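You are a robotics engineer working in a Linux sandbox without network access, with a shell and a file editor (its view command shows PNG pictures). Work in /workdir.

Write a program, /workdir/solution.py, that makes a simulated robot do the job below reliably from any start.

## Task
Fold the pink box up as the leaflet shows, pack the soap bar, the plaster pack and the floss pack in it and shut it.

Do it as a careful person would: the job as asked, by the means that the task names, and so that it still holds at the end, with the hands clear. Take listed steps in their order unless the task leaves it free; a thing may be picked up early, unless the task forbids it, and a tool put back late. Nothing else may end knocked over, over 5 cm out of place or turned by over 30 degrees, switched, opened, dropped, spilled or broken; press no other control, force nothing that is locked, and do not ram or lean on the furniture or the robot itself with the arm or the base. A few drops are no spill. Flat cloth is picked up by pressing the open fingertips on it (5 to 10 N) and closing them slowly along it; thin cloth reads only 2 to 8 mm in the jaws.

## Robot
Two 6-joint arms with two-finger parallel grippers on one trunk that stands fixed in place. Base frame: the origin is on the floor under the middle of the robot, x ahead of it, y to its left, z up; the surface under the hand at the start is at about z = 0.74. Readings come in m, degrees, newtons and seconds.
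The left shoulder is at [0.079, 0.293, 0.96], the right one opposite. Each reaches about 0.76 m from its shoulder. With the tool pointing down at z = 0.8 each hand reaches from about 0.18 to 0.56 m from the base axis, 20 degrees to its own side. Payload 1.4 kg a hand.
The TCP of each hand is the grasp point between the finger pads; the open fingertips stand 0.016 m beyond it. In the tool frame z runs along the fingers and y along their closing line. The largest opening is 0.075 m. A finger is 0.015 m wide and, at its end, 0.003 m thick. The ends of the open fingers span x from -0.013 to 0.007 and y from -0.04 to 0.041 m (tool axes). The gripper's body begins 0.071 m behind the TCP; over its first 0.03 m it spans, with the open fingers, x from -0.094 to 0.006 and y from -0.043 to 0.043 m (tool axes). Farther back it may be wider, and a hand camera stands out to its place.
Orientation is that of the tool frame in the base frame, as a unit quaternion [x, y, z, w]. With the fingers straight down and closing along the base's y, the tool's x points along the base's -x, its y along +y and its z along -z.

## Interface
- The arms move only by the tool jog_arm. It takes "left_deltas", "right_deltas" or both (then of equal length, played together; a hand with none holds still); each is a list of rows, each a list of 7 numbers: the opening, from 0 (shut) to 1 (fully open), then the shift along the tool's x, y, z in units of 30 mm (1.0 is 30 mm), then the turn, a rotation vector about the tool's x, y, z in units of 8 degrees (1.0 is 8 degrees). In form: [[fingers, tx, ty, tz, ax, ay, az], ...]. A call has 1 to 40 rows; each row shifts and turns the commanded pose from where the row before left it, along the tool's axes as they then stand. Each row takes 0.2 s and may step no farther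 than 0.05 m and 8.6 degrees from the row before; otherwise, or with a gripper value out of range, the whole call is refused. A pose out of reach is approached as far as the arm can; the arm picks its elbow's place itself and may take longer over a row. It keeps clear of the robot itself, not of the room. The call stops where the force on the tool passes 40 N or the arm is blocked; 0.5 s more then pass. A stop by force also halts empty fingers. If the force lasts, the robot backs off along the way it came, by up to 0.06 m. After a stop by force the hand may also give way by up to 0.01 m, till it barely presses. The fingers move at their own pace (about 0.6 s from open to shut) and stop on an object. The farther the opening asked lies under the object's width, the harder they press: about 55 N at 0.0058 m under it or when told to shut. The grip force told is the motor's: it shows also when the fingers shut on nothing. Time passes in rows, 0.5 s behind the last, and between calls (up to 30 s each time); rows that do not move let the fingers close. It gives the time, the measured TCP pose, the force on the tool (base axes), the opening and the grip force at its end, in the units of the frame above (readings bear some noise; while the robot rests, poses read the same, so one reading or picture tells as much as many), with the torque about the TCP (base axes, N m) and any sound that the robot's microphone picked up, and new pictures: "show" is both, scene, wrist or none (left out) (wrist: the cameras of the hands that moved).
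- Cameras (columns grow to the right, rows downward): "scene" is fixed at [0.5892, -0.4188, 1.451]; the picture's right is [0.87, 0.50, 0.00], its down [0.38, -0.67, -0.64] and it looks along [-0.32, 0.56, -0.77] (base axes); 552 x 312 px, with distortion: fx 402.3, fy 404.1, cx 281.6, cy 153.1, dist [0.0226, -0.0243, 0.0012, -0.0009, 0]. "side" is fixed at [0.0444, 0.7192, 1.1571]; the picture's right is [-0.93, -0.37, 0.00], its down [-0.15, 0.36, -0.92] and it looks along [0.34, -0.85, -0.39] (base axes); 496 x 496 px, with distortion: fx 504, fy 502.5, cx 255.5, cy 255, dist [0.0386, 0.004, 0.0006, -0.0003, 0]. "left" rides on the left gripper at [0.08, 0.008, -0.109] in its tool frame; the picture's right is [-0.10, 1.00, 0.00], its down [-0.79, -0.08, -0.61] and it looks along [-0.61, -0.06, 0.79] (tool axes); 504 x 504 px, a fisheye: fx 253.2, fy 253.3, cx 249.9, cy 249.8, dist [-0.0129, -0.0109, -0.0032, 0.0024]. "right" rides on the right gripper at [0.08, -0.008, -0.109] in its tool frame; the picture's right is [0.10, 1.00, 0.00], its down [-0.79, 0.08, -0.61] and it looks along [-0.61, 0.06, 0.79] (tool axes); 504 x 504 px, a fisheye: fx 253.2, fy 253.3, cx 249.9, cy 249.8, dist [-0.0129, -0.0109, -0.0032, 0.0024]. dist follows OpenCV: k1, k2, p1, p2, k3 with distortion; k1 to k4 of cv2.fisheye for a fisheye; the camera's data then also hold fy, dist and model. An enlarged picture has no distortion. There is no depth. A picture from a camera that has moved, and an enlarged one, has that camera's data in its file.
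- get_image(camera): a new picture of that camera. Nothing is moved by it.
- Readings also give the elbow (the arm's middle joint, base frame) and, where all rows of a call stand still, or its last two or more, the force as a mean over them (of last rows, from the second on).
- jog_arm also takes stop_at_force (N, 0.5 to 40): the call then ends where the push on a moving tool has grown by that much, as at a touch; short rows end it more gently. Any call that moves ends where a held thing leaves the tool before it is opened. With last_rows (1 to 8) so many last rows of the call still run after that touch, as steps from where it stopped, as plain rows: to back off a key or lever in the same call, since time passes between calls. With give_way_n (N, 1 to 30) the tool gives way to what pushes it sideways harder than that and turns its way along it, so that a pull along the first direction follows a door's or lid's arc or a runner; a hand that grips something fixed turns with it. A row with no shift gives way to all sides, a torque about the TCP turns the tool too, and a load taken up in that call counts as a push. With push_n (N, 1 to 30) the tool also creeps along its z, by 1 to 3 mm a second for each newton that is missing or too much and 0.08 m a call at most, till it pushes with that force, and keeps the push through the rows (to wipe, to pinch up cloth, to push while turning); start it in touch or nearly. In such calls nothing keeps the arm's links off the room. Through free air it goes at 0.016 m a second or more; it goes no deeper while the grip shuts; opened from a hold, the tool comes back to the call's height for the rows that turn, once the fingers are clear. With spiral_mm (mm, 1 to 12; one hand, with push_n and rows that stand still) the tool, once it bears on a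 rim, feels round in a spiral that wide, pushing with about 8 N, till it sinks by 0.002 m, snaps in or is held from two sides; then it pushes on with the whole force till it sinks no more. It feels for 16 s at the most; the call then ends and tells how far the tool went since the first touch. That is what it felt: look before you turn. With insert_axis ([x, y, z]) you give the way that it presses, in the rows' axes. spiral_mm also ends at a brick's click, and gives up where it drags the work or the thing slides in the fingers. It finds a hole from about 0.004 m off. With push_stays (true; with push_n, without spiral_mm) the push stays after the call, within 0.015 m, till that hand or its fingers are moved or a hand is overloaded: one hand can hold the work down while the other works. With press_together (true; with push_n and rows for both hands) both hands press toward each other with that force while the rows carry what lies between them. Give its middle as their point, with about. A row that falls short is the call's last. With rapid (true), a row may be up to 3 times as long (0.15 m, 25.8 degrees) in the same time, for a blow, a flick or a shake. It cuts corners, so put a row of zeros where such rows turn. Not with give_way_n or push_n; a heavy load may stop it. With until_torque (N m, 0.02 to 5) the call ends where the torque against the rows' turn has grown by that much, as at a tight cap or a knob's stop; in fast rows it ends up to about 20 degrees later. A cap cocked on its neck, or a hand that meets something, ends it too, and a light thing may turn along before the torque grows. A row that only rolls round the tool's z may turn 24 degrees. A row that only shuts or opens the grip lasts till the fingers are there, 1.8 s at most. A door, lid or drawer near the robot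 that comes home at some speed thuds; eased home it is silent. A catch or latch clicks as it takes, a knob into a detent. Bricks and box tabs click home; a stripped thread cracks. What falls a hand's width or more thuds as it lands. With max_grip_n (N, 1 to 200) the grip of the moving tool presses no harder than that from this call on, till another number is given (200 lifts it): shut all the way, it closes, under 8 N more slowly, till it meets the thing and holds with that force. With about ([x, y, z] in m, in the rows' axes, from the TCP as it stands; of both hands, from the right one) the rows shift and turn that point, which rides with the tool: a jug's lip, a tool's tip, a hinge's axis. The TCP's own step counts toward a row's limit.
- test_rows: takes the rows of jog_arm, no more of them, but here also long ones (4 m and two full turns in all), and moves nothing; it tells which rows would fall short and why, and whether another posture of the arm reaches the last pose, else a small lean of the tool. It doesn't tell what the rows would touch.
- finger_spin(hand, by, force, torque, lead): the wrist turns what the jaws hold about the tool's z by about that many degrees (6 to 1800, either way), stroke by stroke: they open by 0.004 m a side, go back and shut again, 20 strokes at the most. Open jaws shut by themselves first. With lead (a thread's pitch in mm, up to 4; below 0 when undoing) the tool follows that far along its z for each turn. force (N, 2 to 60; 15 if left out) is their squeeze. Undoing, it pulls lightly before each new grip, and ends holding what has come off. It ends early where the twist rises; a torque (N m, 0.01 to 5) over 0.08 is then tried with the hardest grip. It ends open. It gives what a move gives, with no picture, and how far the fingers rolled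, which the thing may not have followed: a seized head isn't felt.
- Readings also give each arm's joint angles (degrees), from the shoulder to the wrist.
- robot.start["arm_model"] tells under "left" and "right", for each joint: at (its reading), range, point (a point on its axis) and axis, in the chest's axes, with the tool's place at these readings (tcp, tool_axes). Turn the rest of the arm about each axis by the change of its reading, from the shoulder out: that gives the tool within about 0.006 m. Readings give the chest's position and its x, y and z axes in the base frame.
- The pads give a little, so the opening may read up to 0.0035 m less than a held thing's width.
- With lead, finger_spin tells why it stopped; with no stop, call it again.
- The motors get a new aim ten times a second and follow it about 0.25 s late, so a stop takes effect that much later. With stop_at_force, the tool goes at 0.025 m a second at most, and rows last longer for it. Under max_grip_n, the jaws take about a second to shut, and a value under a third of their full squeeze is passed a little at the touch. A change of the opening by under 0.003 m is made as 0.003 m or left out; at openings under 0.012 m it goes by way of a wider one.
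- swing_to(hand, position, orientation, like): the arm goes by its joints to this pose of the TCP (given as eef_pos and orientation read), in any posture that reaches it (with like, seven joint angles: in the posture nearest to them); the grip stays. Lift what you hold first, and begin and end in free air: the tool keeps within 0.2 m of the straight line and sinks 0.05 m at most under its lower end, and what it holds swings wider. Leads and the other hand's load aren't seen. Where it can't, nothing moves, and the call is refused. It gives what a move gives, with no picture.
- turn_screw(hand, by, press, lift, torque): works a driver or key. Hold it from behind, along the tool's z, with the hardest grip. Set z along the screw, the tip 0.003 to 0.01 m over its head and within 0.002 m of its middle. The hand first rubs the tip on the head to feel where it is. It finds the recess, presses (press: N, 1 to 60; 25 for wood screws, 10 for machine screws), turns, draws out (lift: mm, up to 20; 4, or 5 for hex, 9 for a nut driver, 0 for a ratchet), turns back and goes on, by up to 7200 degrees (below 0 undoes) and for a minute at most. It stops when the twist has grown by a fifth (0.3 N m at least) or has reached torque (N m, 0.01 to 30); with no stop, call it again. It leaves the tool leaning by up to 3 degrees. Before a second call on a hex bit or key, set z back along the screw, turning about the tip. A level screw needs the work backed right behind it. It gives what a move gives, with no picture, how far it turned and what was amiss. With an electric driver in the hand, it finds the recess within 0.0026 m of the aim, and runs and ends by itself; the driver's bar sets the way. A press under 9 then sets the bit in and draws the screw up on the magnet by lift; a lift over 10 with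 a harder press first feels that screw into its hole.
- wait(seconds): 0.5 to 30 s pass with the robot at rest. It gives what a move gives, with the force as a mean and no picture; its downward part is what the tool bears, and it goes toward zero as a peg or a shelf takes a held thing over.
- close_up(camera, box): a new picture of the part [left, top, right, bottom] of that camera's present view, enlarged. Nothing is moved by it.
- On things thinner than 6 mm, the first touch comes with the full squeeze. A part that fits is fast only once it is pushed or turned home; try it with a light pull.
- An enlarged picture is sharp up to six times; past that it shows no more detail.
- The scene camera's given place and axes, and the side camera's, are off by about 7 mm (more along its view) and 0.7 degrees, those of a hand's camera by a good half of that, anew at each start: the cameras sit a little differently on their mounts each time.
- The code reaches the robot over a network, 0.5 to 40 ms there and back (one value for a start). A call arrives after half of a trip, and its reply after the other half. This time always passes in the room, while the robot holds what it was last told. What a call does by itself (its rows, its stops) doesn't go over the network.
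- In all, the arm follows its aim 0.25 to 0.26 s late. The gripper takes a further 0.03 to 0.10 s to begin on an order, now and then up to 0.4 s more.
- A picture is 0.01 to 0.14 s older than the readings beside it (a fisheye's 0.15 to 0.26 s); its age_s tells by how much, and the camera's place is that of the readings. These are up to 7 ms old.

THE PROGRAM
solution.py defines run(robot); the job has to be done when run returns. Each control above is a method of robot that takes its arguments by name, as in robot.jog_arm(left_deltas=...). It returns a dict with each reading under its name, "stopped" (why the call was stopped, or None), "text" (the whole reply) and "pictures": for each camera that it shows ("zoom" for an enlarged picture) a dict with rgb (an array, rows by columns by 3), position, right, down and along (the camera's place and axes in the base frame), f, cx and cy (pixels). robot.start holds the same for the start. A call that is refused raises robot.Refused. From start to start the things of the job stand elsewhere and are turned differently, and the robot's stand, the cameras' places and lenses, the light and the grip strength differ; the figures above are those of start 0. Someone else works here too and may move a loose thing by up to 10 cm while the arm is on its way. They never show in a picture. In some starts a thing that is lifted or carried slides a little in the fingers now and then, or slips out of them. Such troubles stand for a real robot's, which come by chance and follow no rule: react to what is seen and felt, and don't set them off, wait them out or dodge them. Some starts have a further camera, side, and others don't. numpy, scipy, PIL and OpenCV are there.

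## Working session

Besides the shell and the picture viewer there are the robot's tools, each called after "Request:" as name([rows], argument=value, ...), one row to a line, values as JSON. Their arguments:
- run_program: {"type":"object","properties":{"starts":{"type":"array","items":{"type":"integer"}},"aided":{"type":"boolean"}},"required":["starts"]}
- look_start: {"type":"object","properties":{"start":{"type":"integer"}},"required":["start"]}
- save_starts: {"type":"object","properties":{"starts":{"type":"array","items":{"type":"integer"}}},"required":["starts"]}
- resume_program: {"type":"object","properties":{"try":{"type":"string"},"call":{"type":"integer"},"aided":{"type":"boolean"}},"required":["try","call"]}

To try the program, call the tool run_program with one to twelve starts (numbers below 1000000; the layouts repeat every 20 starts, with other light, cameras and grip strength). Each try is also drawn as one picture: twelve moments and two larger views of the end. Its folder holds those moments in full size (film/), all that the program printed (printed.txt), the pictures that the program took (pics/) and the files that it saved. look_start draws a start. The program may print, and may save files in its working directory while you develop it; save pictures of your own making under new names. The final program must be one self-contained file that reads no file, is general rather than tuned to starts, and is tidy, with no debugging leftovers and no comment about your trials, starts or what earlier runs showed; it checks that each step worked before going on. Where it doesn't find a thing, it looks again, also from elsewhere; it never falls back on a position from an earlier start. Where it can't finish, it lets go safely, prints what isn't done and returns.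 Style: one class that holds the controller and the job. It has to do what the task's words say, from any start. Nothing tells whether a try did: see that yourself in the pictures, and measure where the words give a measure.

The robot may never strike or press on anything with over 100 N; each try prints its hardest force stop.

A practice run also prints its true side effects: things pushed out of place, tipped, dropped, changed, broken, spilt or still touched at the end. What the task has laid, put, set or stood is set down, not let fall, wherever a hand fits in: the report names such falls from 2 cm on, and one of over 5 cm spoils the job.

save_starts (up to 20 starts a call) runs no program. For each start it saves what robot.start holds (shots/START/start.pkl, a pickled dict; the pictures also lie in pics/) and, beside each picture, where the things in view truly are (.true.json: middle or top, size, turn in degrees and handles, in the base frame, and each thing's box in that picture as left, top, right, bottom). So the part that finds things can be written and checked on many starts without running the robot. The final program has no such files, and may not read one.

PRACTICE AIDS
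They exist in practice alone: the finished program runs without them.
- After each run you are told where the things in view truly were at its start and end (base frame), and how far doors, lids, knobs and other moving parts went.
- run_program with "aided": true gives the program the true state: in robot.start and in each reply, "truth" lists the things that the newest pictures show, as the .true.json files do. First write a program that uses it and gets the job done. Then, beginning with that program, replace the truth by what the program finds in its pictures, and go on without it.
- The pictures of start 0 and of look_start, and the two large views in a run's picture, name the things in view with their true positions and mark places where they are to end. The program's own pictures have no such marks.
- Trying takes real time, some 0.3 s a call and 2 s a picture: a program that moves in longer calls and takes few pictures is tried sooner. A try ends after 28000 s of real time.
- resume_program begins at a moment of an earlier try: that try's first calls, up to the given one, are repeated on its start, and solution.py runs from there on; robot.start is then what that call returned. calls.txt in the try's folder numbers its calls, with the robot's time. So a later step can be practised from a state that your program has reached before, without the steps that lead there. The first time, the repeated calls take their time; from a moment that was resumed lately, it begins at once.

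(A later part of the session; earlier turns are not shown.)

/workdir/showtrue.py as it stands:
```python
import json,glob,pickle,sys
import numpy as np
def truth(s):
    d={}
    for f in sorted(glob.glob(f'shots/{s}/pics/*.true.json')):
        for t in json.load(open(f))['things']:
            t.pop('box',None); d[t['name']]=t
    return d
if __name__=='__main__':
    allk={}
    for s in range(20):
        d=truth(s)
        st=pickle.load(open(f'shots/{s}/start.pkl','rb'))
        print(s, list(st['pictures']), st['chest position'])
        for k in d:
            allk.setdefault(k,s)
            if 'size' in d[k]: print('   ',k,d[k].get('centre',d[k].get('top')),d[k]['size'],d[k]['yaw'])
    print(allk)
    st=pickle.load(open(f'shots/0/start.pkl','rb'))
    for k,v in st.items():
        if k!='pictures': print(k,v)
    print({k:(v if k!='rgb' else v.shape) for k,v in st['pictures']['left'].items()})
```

```bash
cd /workdir; cat src/40_lid.py
```

```text
    # ---------------------------------------------------------------- the lid

    def behind_lid(self, angle, radius, width=0, push=0.0):
        """Aim, clear of the robot, that sets the upper fingertip behind the lid at an angle and a radius about the back wall's crease."""
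        c, s = polar(angle)
        point, force = np.array([0, 81.6 + radius * c + 3 * s, 1.5 + radius * s - 3 * c]), push * np.array([0, -s, 0.5 * c])
        aims = [self.aim(point + out * X, stance(0, 10, -68), width, -1, force) for out in range(0, 60, 8)]
        return next((aim for aim in aims if self.leeway(aim._replace(width=OPENING), ROBOT_PLATE) > 3), aims[-1])

    def check_back_ear(self):
        """The ear beside which the box was held blocks the back wall if it has been pushed out; fold it in again then."""
        hand, name = self.hand_at(-1), "near back ear"
        self.park(self.hand_at(1))
        above = self.aim((86, -16, 70), stance(90, 10), 36)
        self.travel(hand, above._replace(pose=self.leaning(hand, above.pose)))
        self.expect(name, 90, 8)
        self.look(hand)
        if self.angle(name) < 82:
            self.fold_ear(-1, 1)

    def raise_back(self):
        """Tip the box so that a finger fits under the lid, then hold the box down and stand the back wall up with that finger."""
        lifter, holder = self.hand_at(1), self.hand_at(-1)
        if self.angle("back wall") + self.angle("lid") < 15:
            self.check_back_ear()
        self.make_room("lid", 1)
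        self.bring_within_reach()
        self.park(lifter)
        point, axes = self.side_grip(1, -1, 36, 34, 29)

        def tipped(degrees):
            tilt, edge = turn(X, degrees), -83 * Y
            return self.aim(edge + tilt @ (point - edge), tilt @ axes)

        self.grip_wall(holder, point, axes, 40)
        self.travel(lifter, self.behind_lid(13, 280))
        self.follow(holder, [tipped(degrees) for degrees in (7, 14, 20)])
        self.move(lifter, [self.behind_lid(17, 196)], 12)
        self.move(holder, [tipped(10), tipped(0), self.aim(point, axes, force=-15 * UP)], 8)
        self.move(lifter, [self.behind_lid(*place) for place in ((30, 194), (44, 185), (48, 125), (54, 90))], 12)
        self.follow(lifter, [self.behind_lid(angle, 90, 0, 2) for angle in (68, 84, 98, 106)])
        self.wait(5)
        self.move(lifter, [self.behind_lid(*place) for place in ((90, 90), (65, 90), (42, 95), (20, 280))], 15)
        self.expect("back wall", 42, 3)
        self.expect("lid", 12, 2)
        self.let_go(holder, 36, 70)
        if self.find_box([["back wall"]]) > 0.15 or self.angle("back wall") < 28:
            raise Failed("the back wall does not stay up")

    def on_raised(self, bend, angles, width=0, lead=0):
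        """Aim that holds a wing or the flap by its faces, with the back wall, the lid and that panel at these angles."""
        shape = self.state[:SHAPE].copy()
        shape[[FOLD["back wall"], FOLD["lid"], FOLD[bend.panel]]] = np.radians(angles)
        panel = np.linalg.inv(box_frame(shape)) @ panel_poses(shape)[0][bend.panel]
        axes = turn([*PANELS[bend.panel][2], 0], lead) @ turn(UP, bend.slant) @ stance(0, 0, -90) @ turn(UP, bend.twist)
        return self.aim(carry(panel, np.multiply(bend.point, MM)) / MM, panel[:3, :3] @ axes, width)

    def bend(self, hand, bend):
        """Take a wing or the flap of the raised lid by its faces, and turn it about its crease so far that this sets."""
        names = "back wall", "lid", bend.panel
        lead = max(bend.least - self.angle(bend.panel), 0)
        width = min(44 + 0.6 * lead, OPENING)
        self.travel(hand, drawn_back(self.on_raised(bend, list(map(self.angle, names)), width, lead), 45))
        self.fit_view(hand, self.view(hand))
        first = np.array(list(map(self.angle, names)))
        ready = self.on_raised(bend, first, width, lead)
        self.move(hand, [drawn_back(ready, 30), ready], 15)
        self.settle(hand, ready, 1.5 * MM)
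        if self.jaws(hand, 0, 40) < 0.8:
            raise Failed(f"the {bend.panel} is not between the fingers")
        stroke = [self.on_raised(bend, angles) for angles in np.linspace(first + (0, 0, lead), bend.top, 8)]
        self.move(hand, stroke, 10)
        self.settle(hand, stroke[-1], 0)
        self.wait(3)
        if self.width(hand) < 0.8 or gap(self.tool(hand), stroke[-1].pose)[1] > 8:
            raise Failed(f"the {bend.panel} has not been taken all the way")
        self.move(hand, [self.on_raised(bend, angles) for angles in np.linspace(bend.top, bend.rest, 4)], 10)
        self.let_go(hand, 36, 50)
        for name, degrees in zip(names, bend.rest):
            self.expect(name, degrees, 3)
        self.unsettle(1, 1)
        self.fit_view(hand, self.view(hand))

    def fold_lid(self):
        """Crease the wings and the flap while the other hand holds the base down."""
        bender, holder = self.hand_at(1), self.hand_at(-1)
        self.keep_site()
        self.park(bender)
        self.press_on(-1, 25, -12, 18)
        while self.strokes:
            self.bend(bender, self.strokes[0])
            self.strokes.pop(0)
        self.park(bender)
        self.ease(holder, 70)
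        self.find_box([["near wing"], ["far wing"], ["flap"]])
        self.strokes = [bend for bend in BENDS if self.angle(bend.panel) < bend.rest[2] - 18]
        if self.strokes:
            raise Failed(f"the {self.strokes[0].panel} does not stay in")

    def over_lid(self, lid, push=0.0, width=60):
        """Aim that backs the back wall with one fingertip and holds the lid that far above level with the other."""
        c, s = polar(lid)
        lower = np.array([0, 84.6, 44])
        roll = lid + np.degrees(np.arcsin((3 + 6.5 * c - 3 * s) / width))
        return self.aim(lower, stance(0, 10, -roll), width, 1, -push * Y, 2.3 * np.array([0, -s, -c]))

    def on_flap(self, lid, flap, clear):
        """A point outside the flap, and the way into it there, with the lid that far above level."""
        c, s = polar(flap - lid)
        inward = np.array([0, s, -c])
        hinge = np.array([0, 81.6, 50.5]) + 152.9 * np.array([0, -1, 1]) * np.r_[0, polar(lid)]
        return hinge + 30 * np.array([0, -c, -s]) - (2.5 + clear) * inward, inward

    def hold_ridge(self, hand):
        """Lay the shut fingers across the front wall's ridge and press the box onto the table by it."""
        axes = stance(0, 10, 62)
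        self.travel(hand, self.aim((0, -105, 85), axes))
        self.look(hand)
        above = self.aim((0, -67, 61), axes)
        self.move(hand, [above])
        self.settle(hand, above, 1.5 * MM)
        self.move(hand, [self.aim((0, -66, 53), axes, force=-down * UP) for down in (2, 9)], 8)
        if self.fingertip(hand)[2] < 42:
            raise Failed("the hand has missed the front wall's ridge")

    def lower_lid(self, closer, tucker):
        """Bring the lid over with its wings inside the sides, while the other hand holds the box."""
        self.hold_ridge(tucker)
        self.travel(closer, self.behind_lid(20, 255, 26), 190)
        self.move(closer, [self.behind_lid(angle, radius, 26) for angle, radius in ((30, 150), (40, 90), (50, 70))], 15)
        self.follow(closer, [self.behind_lid(angle, 66, 26, 2.5) for angle in (65, 78, 90)])
        self.follow(closer, [self.over_lid(64, 1, 40)] + [self.over_lid(lid, 1) for lid in (60, 52, 45, 38, 31, 24)])
        self.move(closer, [self.over_lid(24, 0.5)], 6)
        self.ease(tucker, 5, 55)

    def tuck_flap(self, closer, tucker):
        """Fold the flap in past square while the lid comes down, so that it enters behind the inner wall."""
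        tuck = stance(0, 10, 35)
        self.move(tucker, [self.aim((0, -118, 105), tuck)])
        point, inward = self.on_flap(24, 60, 8)
        self.move(tucker, [self.aim(point, tuck)])
        backed, offset = self.fingertip(closer, 1)[1], np.zeros(3)
        for lid, flap, push in ((24, 70, 1), (23, 84, 2), (22, 98, 3), (21, 110, 3.5), (17, 109, 3.5), (13.5, 106, 3.5)):
            point, inward = self.on_flap(lid, flap, -0.8 * push)
            tucking = self.aim(point + offset, tuck, force=push * unit(inward + Y))
            self.move_both({tucker: [tucking], closer: [self.over_lid(lid, 0.4 * push)]}, 5)
            point[1] += self.fingertip(closer, 1)[1] - backed
            offset = np.clip(offset + 0.7 * (point - self.fingertip(tucker)), -15, 15)
        self.move_both({tucker: [self.aim(point + (0, -14, 2), tuck)], closer: [self.over_lid(9, 0)]}, 5)

    def press_home(self, closer, tucker):
        top = stance(0, 10, 30)
        self.move(tucker, [self.aim((0, -100, 100), top), self.aim((0, -43, 95), top)])
        self.move_both({tucker: [self.aim((0, -46, 70), top, force=-2 * UP), self.aim((0, -48, 52), top, force=-9 * UP)],
                        closer: [self.over_lid(6), self.over_lid(1)]}, 6)
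        self.wait(5)
        height = self.fingertip(tucker)[2]
        self.ease(closer, 60)
        self.ease(tucker, 50)
        if height > 56:
            raise Failed("the lid does not go down")

    def shut(self):
        closer, tucker = self.hand_at(1), self.hand_at(-1)
        self.keep_site()
        self.park(closer)
        self.lower_lid(closer, tucker)
        self.tuck_flap(closer, tucker)
        self.press_home(closer, tucker)
        self.park(closer)
        for name, degrees in (("back wall", 88), ("flap", 86), ("far wing", 91), ("near wing", 91)):
            self.expect(name, degrees, 3)
        self.travel(tucker, self.aim((-20, -90, 110), stance(0, 15, 20), OPENING))
        self.wait(3)
        self.inspect(tucker, "lid", 93)
        self.park(tucker)
        if self.angle("back wall") + self.angle("lid") < 172:
            raise Failed("the lid does not stay shut")
```

```bash
cd /workdir; cat src/50_job.py; cat dev/full.py dev/fresh.py mk.sh mk20.sh | head -220
```

```text
    # ---------------------------------------------------------------- the job

    def set_up(self):
        self.find_blank()
        self.calibrate()
        self.survey()

    def back_off(self):
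        """Set down what is carried, let go of the box and park the hands."""
        self.wait(0.5)
        if self.carried:
            (hand, aim), self.carried = self.carried, None
            self.travel(hand, aim, 72)
        for hand in HANDS:
            self.let_go(hand, self.width(hand) + 15)
        for hand in HANDS:
            self.park(hand, ALOFT)

    def attempt(self, step, creases):
        """Do a step, and after a mishap find the box again and begin the step anew. Returns whether it got done."""
        for number in range(TRIES + 1):
            try:
                if number:
                    self.back_off()
                if number == TRIES:
                    break
                if number and step != self.set_up:
                    self.find_box(creases)
                step()
                return True
            except (Failed, self.robot.Refused) as trouble:
                print(f"Mishap: {trouble}.")
        return False

    def steps(self):
        """The steps of the job, each with the groups of creases that a mishap in it may leave at unknown angles."""
        sides, ears, wings = ([[name] for name in CREASES if name.endswith(kind)] for kind in ("side", "ear", ("wing", "flap")))
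        lid = [["back wall", "lid"], ["flap"]]
        return [("find the box and the things", self.set_up, []),
                ("fold the sides up", self.fold_sides, sides),
                ("fold the ears in", self.fold_ears, ears),
                ("roll the front wall", self.fold_front, [["front wall", "inner wall"]]),
                ("raise the back wall", self.raise_back, lid),
                ("fold the lid's wings and flap in", self.fold_lid, lid[:1] + wings),
                ("pack the things", self.pack, lid),
                ("shut the lid", self.shut, lid)]

    def do_job(self):
        steps = self.steps()
        for number, (_, step, creases) in enumerate(steps):
            if not self.attempt(step, creases):
                print("Not done:", "; ".join(words for words, _, _ in steps[number:]) + ".")
                return
        print("The box is folded, packed and shut.")


def run(robot):
    BoxPacker(robot).do_job()
def go(s,after=None,until=None):
    L=[x[1:] for x in s.steps()];names=[s.TAGS[f.__name__] for f,_ in L]
    for n,f in list(zip(names,L))[names.index(after)+1 if after else 0:]:
        globals()['TRIES']=s.tries
        if not s.attempt(*f):print('NOT DONE',n);return
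        if n==until:break
    print('DONE')
def auto(robot,*paths):
    for p in paths:
        d=pickle.load(open('/workdir/runs/%s/ck_%s.pkl'%tuple(p.split(':')),'rb'))
        if abs(d['reading']['time']-robot.start['time'])<3 and np.abs(np.subtract(d['reading']['left_eef_pos'],robot.start['left_eef_pos'])).max()<.003:return resume(robot,p)
    raise SystemExit('no checkpoint %s'%robot.start['time'])
def run(robot):
    s=fresh(robot);s.truth(robot.start);go(s)
#!/bin/bash
cd /workdir
if [ -n "$1" ]; then cat src/*.py dev/harness.py "$@" dev/tail.py > solution.py; else cat src/*.py > solution.py; fi
python3 -c "import solution"
#!/bin/bash
cd /workdir; ./mk.sh dev/m.py && (python3 mock.py $1 0 1 2 3 4 5 6 7 8 9 > /tmp/m1.txt 2>&1 & python3 mock.py $1 10 11 12 13 14 15 16 17 18 19 > /tmp/m2.txt 2>&1; wait); cat /tmp/m1.txt /tmp/m2.txt | grep -v "^   shift\|^   drag" | sed "s/  near:.*//; s/   shift to.*//; s/   drag .*//" | grep -v '^FAILED\|^$' | tr -d '\n' | sed 's/start /\n/g; s/  */ /g' | cut -c1-330
```

```bash
cd /workdir; cat src/30_fold.py
```

```text
    # ---------------------------------------------------------------- folding

    def calibrate(self):
        """Show the blank to each hand's camera from the postures in which the hand will work."""
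        views = [((20, 30, 105), 40, 15), ((0, 60, 55), 90, 25), ((-50, -20, 55), 90, 20), ((60, 0, 55), 80, 30), ((0, 40, 65), 0, 10)]
        for end in (1, -1):
            hand = self.hand_at(end)
            for number, ((x, y, z), yaw, lean) in enumerate(views):
                aims = [self.aim((x + out, end * y, z), stance(-end * yaw, lean), OPENING) for out in range(0, 100, 10)]
                aim = next((aim for aim in aims if self.leeway(aim, ROBOT_PLATE) > 14), aims[-1])
                self.travel(hand, aim._replace(pose=self.leaning(hand, aim.pose)), 60)
                picture = self.view(hand).picture
                if number < 3:
                    self.find_fingertips(hand, picture)
                self.look(hand, self.placed(hand, picture))
            self.park(hand)

    def press_on(self, end, x, y, force=21):
        """Hold the card down on the table with the shut fingers of the hand at that end, turned so that it keeps off the robot."""
        hand, point = self.hand_at(end), np.array([x, y, 3])
        for axes in [stance(-end * yaw, 33) for yaw in (90, 100, 110)]:
            if self.clear_of_robot(hand, self.aim(point, axes, OPENING, force=-force * UP), 0):
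                break
        for share in (1, 0.75):
            self.travel(hand, self.aim(point - 55 * axes[:, 2], axes))
            self.look(hand)
            self.move(hand, [self.aim(point - 12 * axes[:, 2], axes)], 20)
            if self.move(hand, [self.aim(point, axes), self.aim(point, axes, force=-share * force * UP)], 10):
                return
        raise Failed(f"the {hand} hand cannot hold the card down")

    def pinch_lean(self, hand, name, edge, yaw, width, least):
        """The least lean with which the hand can pinch up this edge; None if there is none."""
        outward = crease_of(name)[1]
        outer, inside = round(outward @ turn(UP, yaw) @ Y), edge + (4 - width) * outward + 3 * UP
        for lean in range(least, 40, 5):
            aims = [self.aim(inside + (8, 0, up), stance(yaw, lean, outer * roll), width, -outer)
                    for roll, up in ((-3, 18), (-3, -10), (32, 0))]
            if self.within_reach(hand, aims):
                return lean
        return None

    def pinch_lift(self, hand, name, edge, yaw, width, least_lean):
        """Pinch a lying panel's edge against a fingertip pressed on the card, and roll the hand to lift it."""
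        hinge, outward = crease_of(name)
        width, squeeze = (61, 24) if name.endswith("side") and self.angle(name) > 5.5 else (width, 17)
        outer, beyond, tight = round(outward @ turn(UP, yaw) @ Y), edge + 4 * outward, (edge - hinge) @ outward - 12
        inside, lean = beyond - width * outward + 3 * UP, self.pinch_lean(hand, name, edge, yaw, width, least_lean)
        if lean is None:
            raise Failed(f"the {name} is out of reach")
        level = stance(yaw, lean, -outer * 2.8)
        self.travel(hand, self.aim(beyond + 14 * UP, level, width, outer))
        self.look(hand)
        poised = self.aim(beyond + 7 * UP, level, width, outer)
        self.move(hand, [poised])
        self.settle(hand, poised)
        for down in [slant * X - UP for slant in (0, 0.15, 0.3, 0.4)]:
            landed = self.aim(inside, level, width, -outer, 20 * down, -6 * UP)
            if self.clear_of_robot(hand, landed):
                break
        if self.move(hand, [self.aim(beyond, level, width, outer, -3 * UP), landed], 6):
            width = self.jaws(hand, tight, squeeze)
            inside = np.r_[self.fingertip(hand, -outer)[:2], 3]
            for roll, seconds in ((11, 2.5), (21, 2), (29, 1)):
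                rolled = self.aim(inside, stance(yaw, lean, outer * roll), width, -outer, 24 * down, 4 * UP)
                if hand not in self.adrift and self.width(hand) > tight + 3 and self.move(hand, [rolled._replace(width=tight)], 10):
                    self.wait(seconds)
        if hand in self.adrift:
            self.opening[hand] = min(self.width(hand), OPENING)
        self.let_go(hand, self.width(hand) + 14, 0, 40)

    def folded(self, name, point):
        """Where a point of the flat blank now is in the box frame."""
        return carry(np.linalg.inv(box_frame(self.state)) @ panel_poses(self.state)[0][name], np.multiply(point, MM)) / MM

    def start_fold(self, hand, names, edge, yaw, width, least_lean=0):
        """Pinch up the lying panels, of which the last bears the edge, until the edge stays off the table."""
        outer = round(crease_of(names[-1])[1] @ turn(UP, yaw) @ Y)
        for _ in range(6):
            if self.folded(names[-1], edge)[2] <= 13.5:
                self.pinch_lift(hand, names[-1], edge, yaw, width, least_lean)
                for name in names:
                    self.expect(name, self.angle(name) + 8 / len(names), 10 / len(names))
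                self.unsettle(8, 3)
                above = self.aim(edge + 55 * UP, stance(yaw, 22), OPENING, outer)
                self.travel(hand, above._replace(pose=self.leaning(hand, above.pose)), 50)
                self.look(hand)
        if self.folded(names[-1], edge)[2] <= 13.5:
            raise Failed(f"the {names[-1]} does not come off the table")

    def overfold(self, hand, side):
        """Push a started side over past upright with the pad of the outer finger, so that its crease sets."""
        name, edge, outward = SIDE[side] + " side", SIDE_EDGE * (side, 1, 1), side * X
        length = (edge - crease_of(name)[0]) @ outward
        hinge = edge - length * outward
        axes = stance(90, self.pinch_lean(hand, name, edge, 90, 70, 28) or 28)

        def place(angle):
            c, s = polar(angle)
            if angle <= 90:
                return hinge + (1.5 + length * c) * outward + max(length * s - 9, 3) * UP
            return hinge + ((length - 9) * c + 1.5 * s) * outward + (1.5 + (length - 9) * s - 1.5 * c) * UP

        def pad(angle, clear=0.0, push=0.0):
            c, s = polar(angle)
            preload = np.clip((70 - angle) / 30, 0, 1)
            force = push * (c * UP - s * outward - preload * (c * outward + s * UP))
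            return self.aim(place(angle) + clear * outward, axes, length + 14, -side, force)

        self.travel(hand, pad(self.angle(name), 9))
        self.look(hand)
        self.move(hand, [pad(angle, 0, 4) for angle in np.linspace(self.angle(name), 70, 4)], 6)
        push = 4.0
        for angle in np.r_[np.arange(80, SIDE_TOP, 10), SIDE_TOP, SIDE_TOP]:
            self.move(hand, [pad(angle, 0, push)], 8)
            c, s = polar(angle)
            lag = (place(angle) - self.fingertip(hand, -side)) @ (c * UP - s * outward)
            push = np.clip(push + 0.12 * lag, 2, 12)
        self.wait(4)
        self.move(hand, [pad(angle) for angle in np.linspace(SIDE_TOP, SIDE_REST, 4)] + [pad(SIDE_REST, 16)], 8)
        self.expect(name, SIDE_REST, 6)

    def fold_side(self, side):
        """Fold a side up from the table, while the other hand holds the base down."""
        name, pusher, holder = SIDE[side] + " side", self.hand_at(-1), self.hand_at(1)
        for allowance in (20, 8):
            if self.angle(name) < SIDE_LEAST:
                self.park(holder)
                self.start_fold(pusher, [name], SIDE_EDGE * (side, 1, 1), 90, 70)
                self.press_on(1, 15 * side, 52)
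                self.overfold(pusher, side)
                self.ease(holder, 0, 50)
                self.inspect(pusher, name, SIDE_REST)
                self.park(holder)
            if self.angle(name) < SIDE_LEAST - allowance:
                raise Failed(f"the {name} does not stay up")

    def on_side(self, side, along, height):
        """The point of a side wall's plane at this height."""
        c, s = polar(self.angle(SIDE[side] + " side"))
        return np.array([side * (86.5 + (height - 1.5) * c / s), along, height])

    def grip_wall(self, hand, point, axes, force=25, width=36):
        """Take a standing wall between the fingers."""
        self.travel(hand, self.aim(point - 40 * axes[:, 2], axes, width))
        self.look(hand)
        self.move(hand, [self.aim(point, axes, width)], 15)
        self.settle(hand, self.aim(point, axes, width), 1.5 * MM)
        if np.linalg.norm(self.fingertip(hand) - point) > 12 or self.jaws(hand, 0, force) < 0.8:
            raise Failed("the wall is not between the fingers")

    def side_grip(self, side, end, along, lean, height):
        """The point and the tool axes with which the hand at that end grips a side."""
        return self.on_side(side, end * along, height), stance(-end * 90, lean, -end * side * (88 - self.angle(SIDE[side] + " side")))

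    def hold_upright(self, hand):
        """Grip the near side so that it stands square, and press the box onto the table by it."""
        point, axes = np.array([-86.5, 41, 23]), stance(-90, 34, -4.5)
        self.grip_wall(hand, point, axes, 40, 52)
        self.move(hand, [self.aim(point, axes, force=-20 * UP)], 8)

    def let_go(self, hand, width=36, back=45, rise=0):
        """Stop pressing, open the fingers and draw them back along their length."""
        self.ease(hand)
        self.jaws(hand, width)
        self.ease(hand, rise, back)

    def lift_off(self, hand):
        """Let go of a side and lift the fingers steeply, so that they do not brush the ear behind them."""
        self.let_go(hand, 36, 8, 40)

    def sliding(self, place, aim):
        """The aim, carried along with the box on its way to a place (x, y, yaw)."""
        start = box_frame(self.state)
        change = place - self.state[[0, 1, 3]]
        change[2] = wrapped(change[2])
        path = []
        for share in np.linspace(0, 1, 7):
            x, y, yaw = self.state[[0, 1, 3]] + share * change
            motion = box_frame([x, y, self.state[2], yaw, self.state[HANDED]]) @ np.linalg.inv(start)
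            path.append(Aim(motion @ aim.pose, aim.width, [(force, carry(motion, point)) for force, point in aim.pushes]))
        return path

    def shift_box(self, side, place):
        """Slide the box to a place by a side that stands; by the opposite one if that stands too and is much easier to reach."""
        def room(choice):
            wall, lean, end = choice
            hand, (point, axes) = self.hand_at(end), self.side_grip(wall, end, 10, lean, 29)
            path = self.sliding(place, self.aim(point - 45 * axes[:, 2], axes))[::3]
            rooms = [self.joint_room(hand, self.reach(hand, aim.pose)) for aim in path]
            return min(20, self.leeway(self.aim(point, axes, 36), lid), *rooms) - 8 * (wall != side)

        lid = self.points_on(("lid", "far wing", "near wing", "flap"))
        walls = [side] + [-side] * int(self.angle(SIDE[-side] + " side") > 60)
        wall, lean, end = max(product(walls, (10, 20, 30), (-1, 1)), key=room)
        hand, (point, axes) = self.hand_at(end), self.side_grip(wall, end, 10, lean, 29)
        self.park(self.hand_at(-end))
        self.grip_wall(hand, point, axes)
        self.move(hand, self.sliding(place, self.aim(point + 2 * UP, axes)), 12)
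        self.state[[0, 1, 3]] = place
        self.move(hand, [self.aim(point, axes)])
        self.unsettle(4, 2)
        self.let_go(hand)
        self.look(hand)
        return hand

    def drag_blank(self, place):
        """Slide the flat blank to a place with two fingertips on its base."""
        hand, point = self.hands_for(self.state)[0], np.array([0, 0, 3])
        pull = 4 * box_frame(self.state)[:3, :3].T @ unit([*(place[:2] - self.state[:2]), 0])
        for axes in [stance(0, lean) for lean in (24, 18, 12, 6, 0)]:
            path = self.sliding(place, self.aim(point, axes, 70, force=pull - 12 * UP))
            if all(self.clear_of_robot(hand, aim, 12) for aim in path):
                break
        self.travel(hand, self.aim(point + 15 * UP, axes, 70))
        self.move(hand, [self.aim(point, axes, 70, force=-12 * UP)], 6)
        start = self.tool(hand)
        self.move(hand, path, 10)
        self.state[:2] = carry(self.tool(hand), TIP * MM)[:2]
        self.state[3] += log_turn(self.tool(hand)[:3, :3] @ start[:3, :3].T)[2]
        self.unsettle(6, 5)
        self.ease(hand, 90)
        self.look(hand)
        return hand

    def fold_sides(self):
        """Begin with the side that is within reach; the box is then slid by it to where the other is."""
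        def first_side():
            return max((1, -1), key=lambda side: (self.angle(SIDE[side] + " side") > 10, side * (0.36 - self.state[0])))

        name, edge = SIDE[first_side()] + " side", SIDE_EDGE * (first_side(), 1, 1)
        leans = [self.pinch_lean(self.hand_at(-1), name, edge + 15 * X, yaw, 70, 28) for yaw in (90, 100)]
        if self.angle(name) < SIDE_LEAST and None in leans:
            self.make_room("blank", 0)
        first = first_side()
        self.fold_side(first)
        self.make_room(SIDE[-first] + " side", first)
        self.fold_side(-first)

    def fold_ear(self, side, end):
        """Sweep an ear inward past square with the shut fingers, while the other hand holds its wall."""
        name = f"{SIDE[side]} {END[end]} ear"
        sweeper, holder = self.hand_at(end), self.hand_at(-end)
        hinge, axes = self.on_side(side, end * 78.3, 27), stance(-end * 90, 37)

        def tip(angle, clear, push=0.0):
            c, s = polar(angle)
            along, ahead = np.array([-side * s, end * c, 0]), np.array([-side * c, -end * s, 0])
            return self.aim(hinge + 38 * along - clear * ahead, axes, force=push * ahead)

        self.travel(sweeper, tip(self.angle(name), 22), 80)
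        self.grip_wall(holder, *self.side_grip(side, -end, 45, 34, 28))
        self.move(sweeper, [tip(angle, 6, 1.5) for angle in np.r_[np.arange(self.angle(name), 145, 20), 152]], 8)
        self.wait(3)
        if gap(self.tool(sweeper), tip(152, 6).pose)[0] > 15 * MM:
            raise Failed(f"the {name} does not give way")
        self.move(sweeper, [tip(135, 8), tip(110, 12)], 10)
        self.ease(sweeper, 55)
        self.lift_off(holder)
        self.inspect(sweeper, name, 92)

    def fold_ears(self):
        self.make_room("front", 1)
        for side, end in product((1, -1), (1, -1)):
            name = f"{SIDE[side]} {END[end]} ear"
            if self.angle(name) < 70:
                self.fold_ear(side, end)
            if self.angle(name) < 70:
                raise Failed(f"the {name} does not stay in")

    def at_front(self, finger, x, row):
        y, z, lean, roll, width, ahead, up = row
        return self.aim((x, y, z), stance(0, lean, roll), width, finger, ahead * Y + up * UP)

    def trace(self, hand, finger, x, path):
        """Lead a fingertip through a table of places in a plane across the front wall."""
        places = np.arange(0, len(path) - 0.9, 0.5)
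        rows = np.transpose([np.interp(places, range(len(path)), column) for column in np.transpose(path)])
        self.follow(hand, [self.at_front(finger, x, row) for row in rows])

    def hook_inner_wall(self, hand, x):
        """Get under the inner wall's edge and push it over, leaning on the edge so that the front wall stays low."""
        edge = self.folded("inner wall", (x, -184.2, 0))[1]
        scoop = stance(0, 0, 40)
        start = self.aim((x, edge - 10, 5), scoop)
        self.travel(hand, start, 70)
        self.settle(hand, start)
        self.move(hand, [self.aim((x, edge - 8, 2), scoop, force=-UP), self.aim((x, edge + 11, 3), scoop, force=Y)], 6)
        self.trace(hand, 1, x, HOOK)
        self.wait(2)
        self.move(hand, [self.aim((x, y, z), stance(0, 0, -15)) for y, z in ((-125, 66), (-155, 70), (-165, 100))], 10)
        for name, degrees in (("near side", 91), ("front wall", 15), ("wall top", 1)):
            self.expect(name, degrees, 2)
        self.inspect(hand, "inner wall", 54)
        if self.angle("inner wall") < 35:
            raise Failed("the inner wall has not come over")

    def roll_front(self, hand, x):
        """Keep the front wall up with one finger, and press the inner wall over the ears with the other."""
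        y, z, _, roll = RAISE[0][:4]
        self.move(hand, [self.aim((x, y - 20, z + up), stance(0, 0, roll), OPENING, -1) for up in (70, 5)])
        self.trace(hand, -1, x, RAISE)
        self.move(hand, [self.at_front(-1, x, row) for row in PRESS], 6)
        for ahead, down in ((0, 13), (-2, 16), (1, 19), (-4, 22), (2, 24), (-5, 25), (2, 26), (-5, 26)):
            height = self.fingertip(hand, 1)[2]
            if height < 38 or not self.move(hand, [self.at_front(-1, x, (-83, height - 4, 0, 6, 36, ahead, -down))], 6):
                break
        for name, degrees in (("near side", 83), ("front wall", 60), ("wall top", 20), ("inner wall", 80)):
            self.expect(name, degrees, 10)
        if self.fingertip(hand, 1)[2] < 42:
            self.trace(hand, -1, x, SQUEEZE)
        if self.width(hand) > 25:
            self.let_go(hand, OPENING, 60)
            raise Failed("the inner wall does not go down over the ears")

    def lock_front(self, hand, x):
        """Squeeze the rolled wall square and bear on its ridge with the palm until both tabs click home."""
        def bear(force, width):
            pose = self.aim((x, -83, 23), stance(0, -27), width, -1).pose
            aim = Aim(pose, width, [(-force * UP, carry(pose, [-0.09, 0, -0.065]))])
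            return self.insist(hand, aim)

        self.clicks = 0
        for width in (9.3, 9.1, 9.5, 8.7, 9.2, 9.8, 8.3, 9.3):
            self.jaws(hand, 15)
            if not bear(10, 15) or self.fingertip(hand)[2] > 42:
                break
            self.jaws(hand, width)
            for force in (24, 29):
                if self.clicks < 2 and bear(force, width) and self.reading[hand + "_grip_force"] < 30:
                    self.wait(2)
            bear(10, width)
            if self.clicks >= 2:
                break
        self.jaws(hand, 18)
        self.let_go(hand, OPENING, 60)
        if self.clicks < 2:
            raise Failed("the inner wall's tabs do not click into the base")
        for name, degrees in (("front wall", 89.5), ("wall top", 81), ("inner wall", 98.5), ("far side", 88.8), ("near side", 88.8),
                              ("far front ear", 89.6), ("near front ear", 89.6)):
            self.expect(name, degrees, 0.7)
        self.unsettle(4, 3)
        self.look(hand)

    def fold_front(self):
        roller, holder = self.hand_at(-1), self.hand_at(1)
        self.make_room("front", 1)
        self.start_fold(roller, ["wall top", "inner wall"], np.array([15, -184.2, 0]), 0, 69, 12)
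        self.hold_upright(holder)
        if self.angle("inner wall") < 35:
            self.hook_inner_wall(roller, -18)
        self.roll_front(roller, -58)
        self.lift_off(holder)
        self.lock_front(roller, -60)
```

```bash
cd /workdir; cat mock.py | head -150; cat dev/m.py; ls runs | tail -25; ls runs/099_start213
```

```text
import pickle,sys,json,glob,numpy as np
from scipy.spatial.transform import Rotation as Rot
from scipy.spatial import ConvexHull
from showtrue import truth
def prism(levels): return np.array([(x,y,z) for z,xs,ys in levels for x in xs for y in ys],float)
def parts(w,sg=1):
    h=w/2;P={}
    for s in(-1,1):
        def lv(z,x0,t,i=0): return (z,(x0,7),(s*(h+i),s*(h+t)))
        P['tip%d'%s]=prism([lv(16,-3,2.5),lv(-18,-33,8)]);P['mid%d'%s]=prism([lv(-18,-33,8),lv(-42,-62,19)]);P['root%d'%s]=prism([lv(-42,-62,19),lv(-54,-94,24),lv(-68,-94,24)])
    P['body']=prism([(z,(-94,6),(-43,43)) for z in(-62,-86)])
    P['motor']=np.array([(-44+31*np.cos(a),31*np.sin(a),z) for a in np.arange(8)*np.pi/4+np.pi/8 for z in(-86,-190)])
    P['stalk']=prism([(z,(-15,80),(sg*8-5,sg*8+5)) for z in(-114,-125)])
    P['cam']=prism([(z,(73,104),(sg*8-13,sg*8+13)) for z in(-103,-135)])
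    return P
_c={}
def solid(P):
    H=ConvexHull(P);E={tuple(sorted((s[i],s[(i+1)%3]))) for s in H.simplices for i in range(3)}
    pts=np.concatenate([np.linspace(P[a],P[b],max(2,int(np.linalg.norm(P[a]-P[b])/8))) for a,b in E])
    return pts,np.unique(H.equations.round(4),axis=0)
def hand(w,sg):
    k=(round(w),sg)
    if k not in _c:_c[k]={n:solid(P) for n,P in parts(round(w),sg).items()}
    return _c[k]
def sd(eq,p): return (p@eq[:,:3].T+eq[:,3]).max(1).min()
class Mock:
    class Refused(Exception): pass
    def __init__(s,n,check=True):
        s.start=pickle.load(open(f'/workdir/shots/{n}/start.pkl','rb'));s.T=truth(n);s.start['truth']=list(s.T.values());s.r=dict(s.start);s.t=0;s.tag='';s.check=check;s.worst={};s.trace=[]
    def bind(s,job): s.job=job;s.P={h:job.command[h] for h in('left','right')};s.q={h:job.read_joints(h) for h in s.P};s.w={h:job.opening[h] for h in s.P}
    def note(s,k,d,lim):
        k=(s.tag,k[0]),k[1]
        if d<lim and d<s.worst.get(k[0],(99,))[0]:s.worst[k[0]]=(d,k[1],s.t)
    def collide(s,moved):
        import solution as S
        G={}
        for h in s.P:
            T=s.job.true_tool(h,s.q[h]).copy();T[:3,3]*=1000;_,pt,ax=s.job.forward(h,s.q[h]);pt=pt*1000
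            balls=[(pt[4]+28*ax[4],42),(pt[3],45)]+[(p,35) for p in np.linspace(pt[2],pt[3],7)]
            G[h]=(T,np.linalg.inv(T),hand(s.w[h],1 if h=='left' else -1),balls)
        W={h:{n:S.carry(G[h][0],v[0]) for n,v in G[h][2].items()} for h in G}
        for a,b in(('left','right'),('right','left')):
            allp=S.carry(G[a][1],np.concatenate(list(W[b].values())))
            for n,(p,eq) in G[a][2].items():
                s.note(('hands',a+n),sd(eq,allp),30)
                for c,r in G[b][3]:s.note(('hands',a+n+'-arm'),np.linalg.norm(W[a][n]-c,axis=1).min()-r,30)
            for c,r in G[a][3]:
                for c2,r2 in G[b][3]:s.note(('hands','arms'),np.linalg.norm(c-c2)-r-r2,30)
        poses,_=S.panel_poses(s.job.state)
        for h in moved:
            for n,p in W[h].items():
                s.note(('plate',h+n),np.maximum.reduce([p[:,0]-170,np.abs(p[:,1])-450,800-p[:,2],p[:,2]-853]).min(),8)
                if not n.startswith('tip'):s.note(('table',h+n),p[:,2].min()-740,8)
                for k,t in s.T.items():
                    if 'size' in t and not k.startswith('pink box') and 'centre' in t:
                        l=np.abs((p-np.array(t['centre'])*1000)@S.turn(S.UP,t['yaw']))-np.array(t['size'])*500
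                        s.note((k,h+n),l.max(1).min(),3)
            for k,T in poses.items():
                if k not in _c:
                    o=S.outline(k);g=np.stack(np.meshgrid(*[np.linspace(o[:,i].min(),o[:,i].max(),14) for i in(0,1)],[0]),-1).reshape(-1,3);_c[k]=g[S.on_panel(k,g,1e-4)]
                p=S.carry(G[h][1],S.carry(T,_c[k])*1000)
                for n,(_,eq) in G[h][2].items():
                    if not n.startswith('tip'):s.note((k,h+n),sd(eq,p)-1.5,2)
    def report(s):
        for (tag,k),(d,n,t) in s.worst.items():print('  near: t=%.0f %s: %s / %s %.0f'%(t,tag,k,n,d))
    def jog_arm(s,left_deltas=None,right_deltas=None,**k):
        import solution as S
        r=dict(s.r);r['pictures']={};D={h:v for h,v in(('left',left_deltas),('right',right_deltas)) if v}
        for i in range(len(next(iter(D.values())))):
            for h in D:
                w=D[h][i]
                assert np.linalg.norm(w[1:4])*.03<=0.05 and np.linalg.norm(w[4:])*8<=8.6 and 0<=w[0]<=1,w
                s.P[h]=s.P[h]@S.nudge(np.r_[np.array(w[1:4])*.03,np.radians(w[4:])*8]);q=s.job.inverse(h,s.P[h],s.q[h])
                if s.job.joint_room(h,q)<0: print('MOCK: limit',s.tag,h,s.P[h][:3,3]*1000,None if q is None else np.degrees(q))
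                if q is not None:s.q[h]=q
                if not(k.get('max_grip_n',200)<200 or s.__dict__.get('hold'+h)):s.w[h]=w[0]*75
                if 'max_grip_n' in k:
                    s.__dict__['hold'+h]=k['max_grip_n']<200
                    s.w[h]=s.w[h]-8 if k['max_grip_n']<200 else w[0]*75
                r[h+'_width']=s.w[h]/1000
            s.t+=.2
            if s.check:s.collide(D)
            import sys;sys.path.insert(0,'dev');import arms
            g=arms.gaps(s.job,s.q,s.w);pk=any(abs(s.P[h][2,3]-.98)<.01 and abs(s.P[h][0,3]-.29)<.01 and h not in D for h in s.P)
            M=s.__dict__.setdefault('near',{})
            if pk:
                for key,v in(('hh',g['hh']),('wh',min(g['wh'],g['hw'])),('fh',min(g['fh'],g['hf'])),('uh',min(g['uh'],g['hu']))):
                    if v<M.get(key,(999,))[0]:M[key]=(v,s.tag)
        for h in D:r[h+'_eef_pos']=s.P[h][:3,3].tolist();r[h+'_orientation']=Rot.from_matrix(s.P[h][:3,:3]).as_quat().tolist();r[h+'_joint angles']=np.insert(np.degrees(s.q[h]),2,0).tolist()
        s.t+=.5;r['time']=s.t;r['stopped']=None;s.r=r;return r
    def swing_to(s,hand,position,orientation,like):
        import solution as S
        h=hand;s.P[h]=S.frame(position,Rot.from_quat(orientation).as_matrix());s.q[h]=np.radians(like)[S.JOINTS];r=dict(s.r)
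        r[h+'_eef_pos']=position;r[h+'_orientation']=orientation;r[h+'_joint angles']=like;s.r=r;return r
    def wait(s,seconds): s.t+=seconds;return s.r
    def get_image(s,camera):
        p=dict(s.start['pictures'][camera]);p['rgb']=p['rgb']*0+100;return {'pictures':{camera:p},'text':'','stopped':None}
    def close_up(s,camera,box): return {'pictures':{'zoom':s.get_image(camera)['pictures'][camera]}}
def job(n,cls='Dev'):
    import solution as S
    return S.fresh(Mock(n),getattr(S,cls))
if __name__=='__main__':
    import solution as S
    S.COMPLIANCE=S.COMPLIANCE*0
    for a in sys.argv[1:]:
        if a=='-':continue
        m=Mock(int(a),'-' not in sys.argv);print('start',a);S.run(m);m.report();print('  mock time %.0f'%m.t)
def run(robot):
    s=fresh(robot);s.box_from_truth();T=robot.T
    s.goods={g:np.r_[T[g]['centre'][:2],np.radians(T[g]['yaw'])] for g in GOODS};s.row_end=max(s.top_of(g)[:,0].max() for g in GOODS)
    s.table_edge=round((T['soap bar']['centre'][0]-.35)*20)/20
    def sight(h,n,*a):
        T[n]['centre'][:2]=s.goods[n][:2];T[n]['yaw']=np.degrees(s.goods[n][2]);return True
    s.sight=sight
    for nm in('shift_box','drag','drag_blank'):
        def w(*a,f=getattr(s,nm),nm=nm):
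            print(' %s %s(%.0f %.0f %.0f)'%(nm[0].upper(),str(a[0])[:2],*(a[-1]*[1000,1000,57.3])),end='');return f(*a)
        setattr(s,nm,w)
    f0=s.folded;s.folded=lambda n,p:f0(n,p)+[0,0,20*(s.angle(n)>2)]
    wd=s.width;s.width=lambda h:48 if s.opening[h]==0 and s.packing else max(wd(h),1)
    s.packing=False
    def step(f,*a):
        try:f(*a)
        except Failed as e:
            import traceback;print('   FAILED',e,[x.name for x in traceback.extract_tb(e.__traceback__)][1:]);raise
    s.find_box([]);step(s.calibrate);step(s.fold_sides);step(s.fold_ears)
    s.wait=lambda t:setattr(s,'clicks',2)
    step(s.fold_front);step(s.raise_back);step(s.fold_lid);s.packing=True;step(s.pack);s.packing=False
    step(s.shut)
    print(robot.near,end='')
093_start185
094_start185
095_start185
096_start185
097_start185
098_start200
098_start201
098_start202
098_start203
098_start204
098_start205
098_start206
098_start207
098_start208
098_start209
099_start210
099_start211
099_start212
099_start213
099_start214
099_start215
099_start216
099_start217
099_start218
099_start219
calls.txt
film
film.png
pics
printed.txt
solution.py
```

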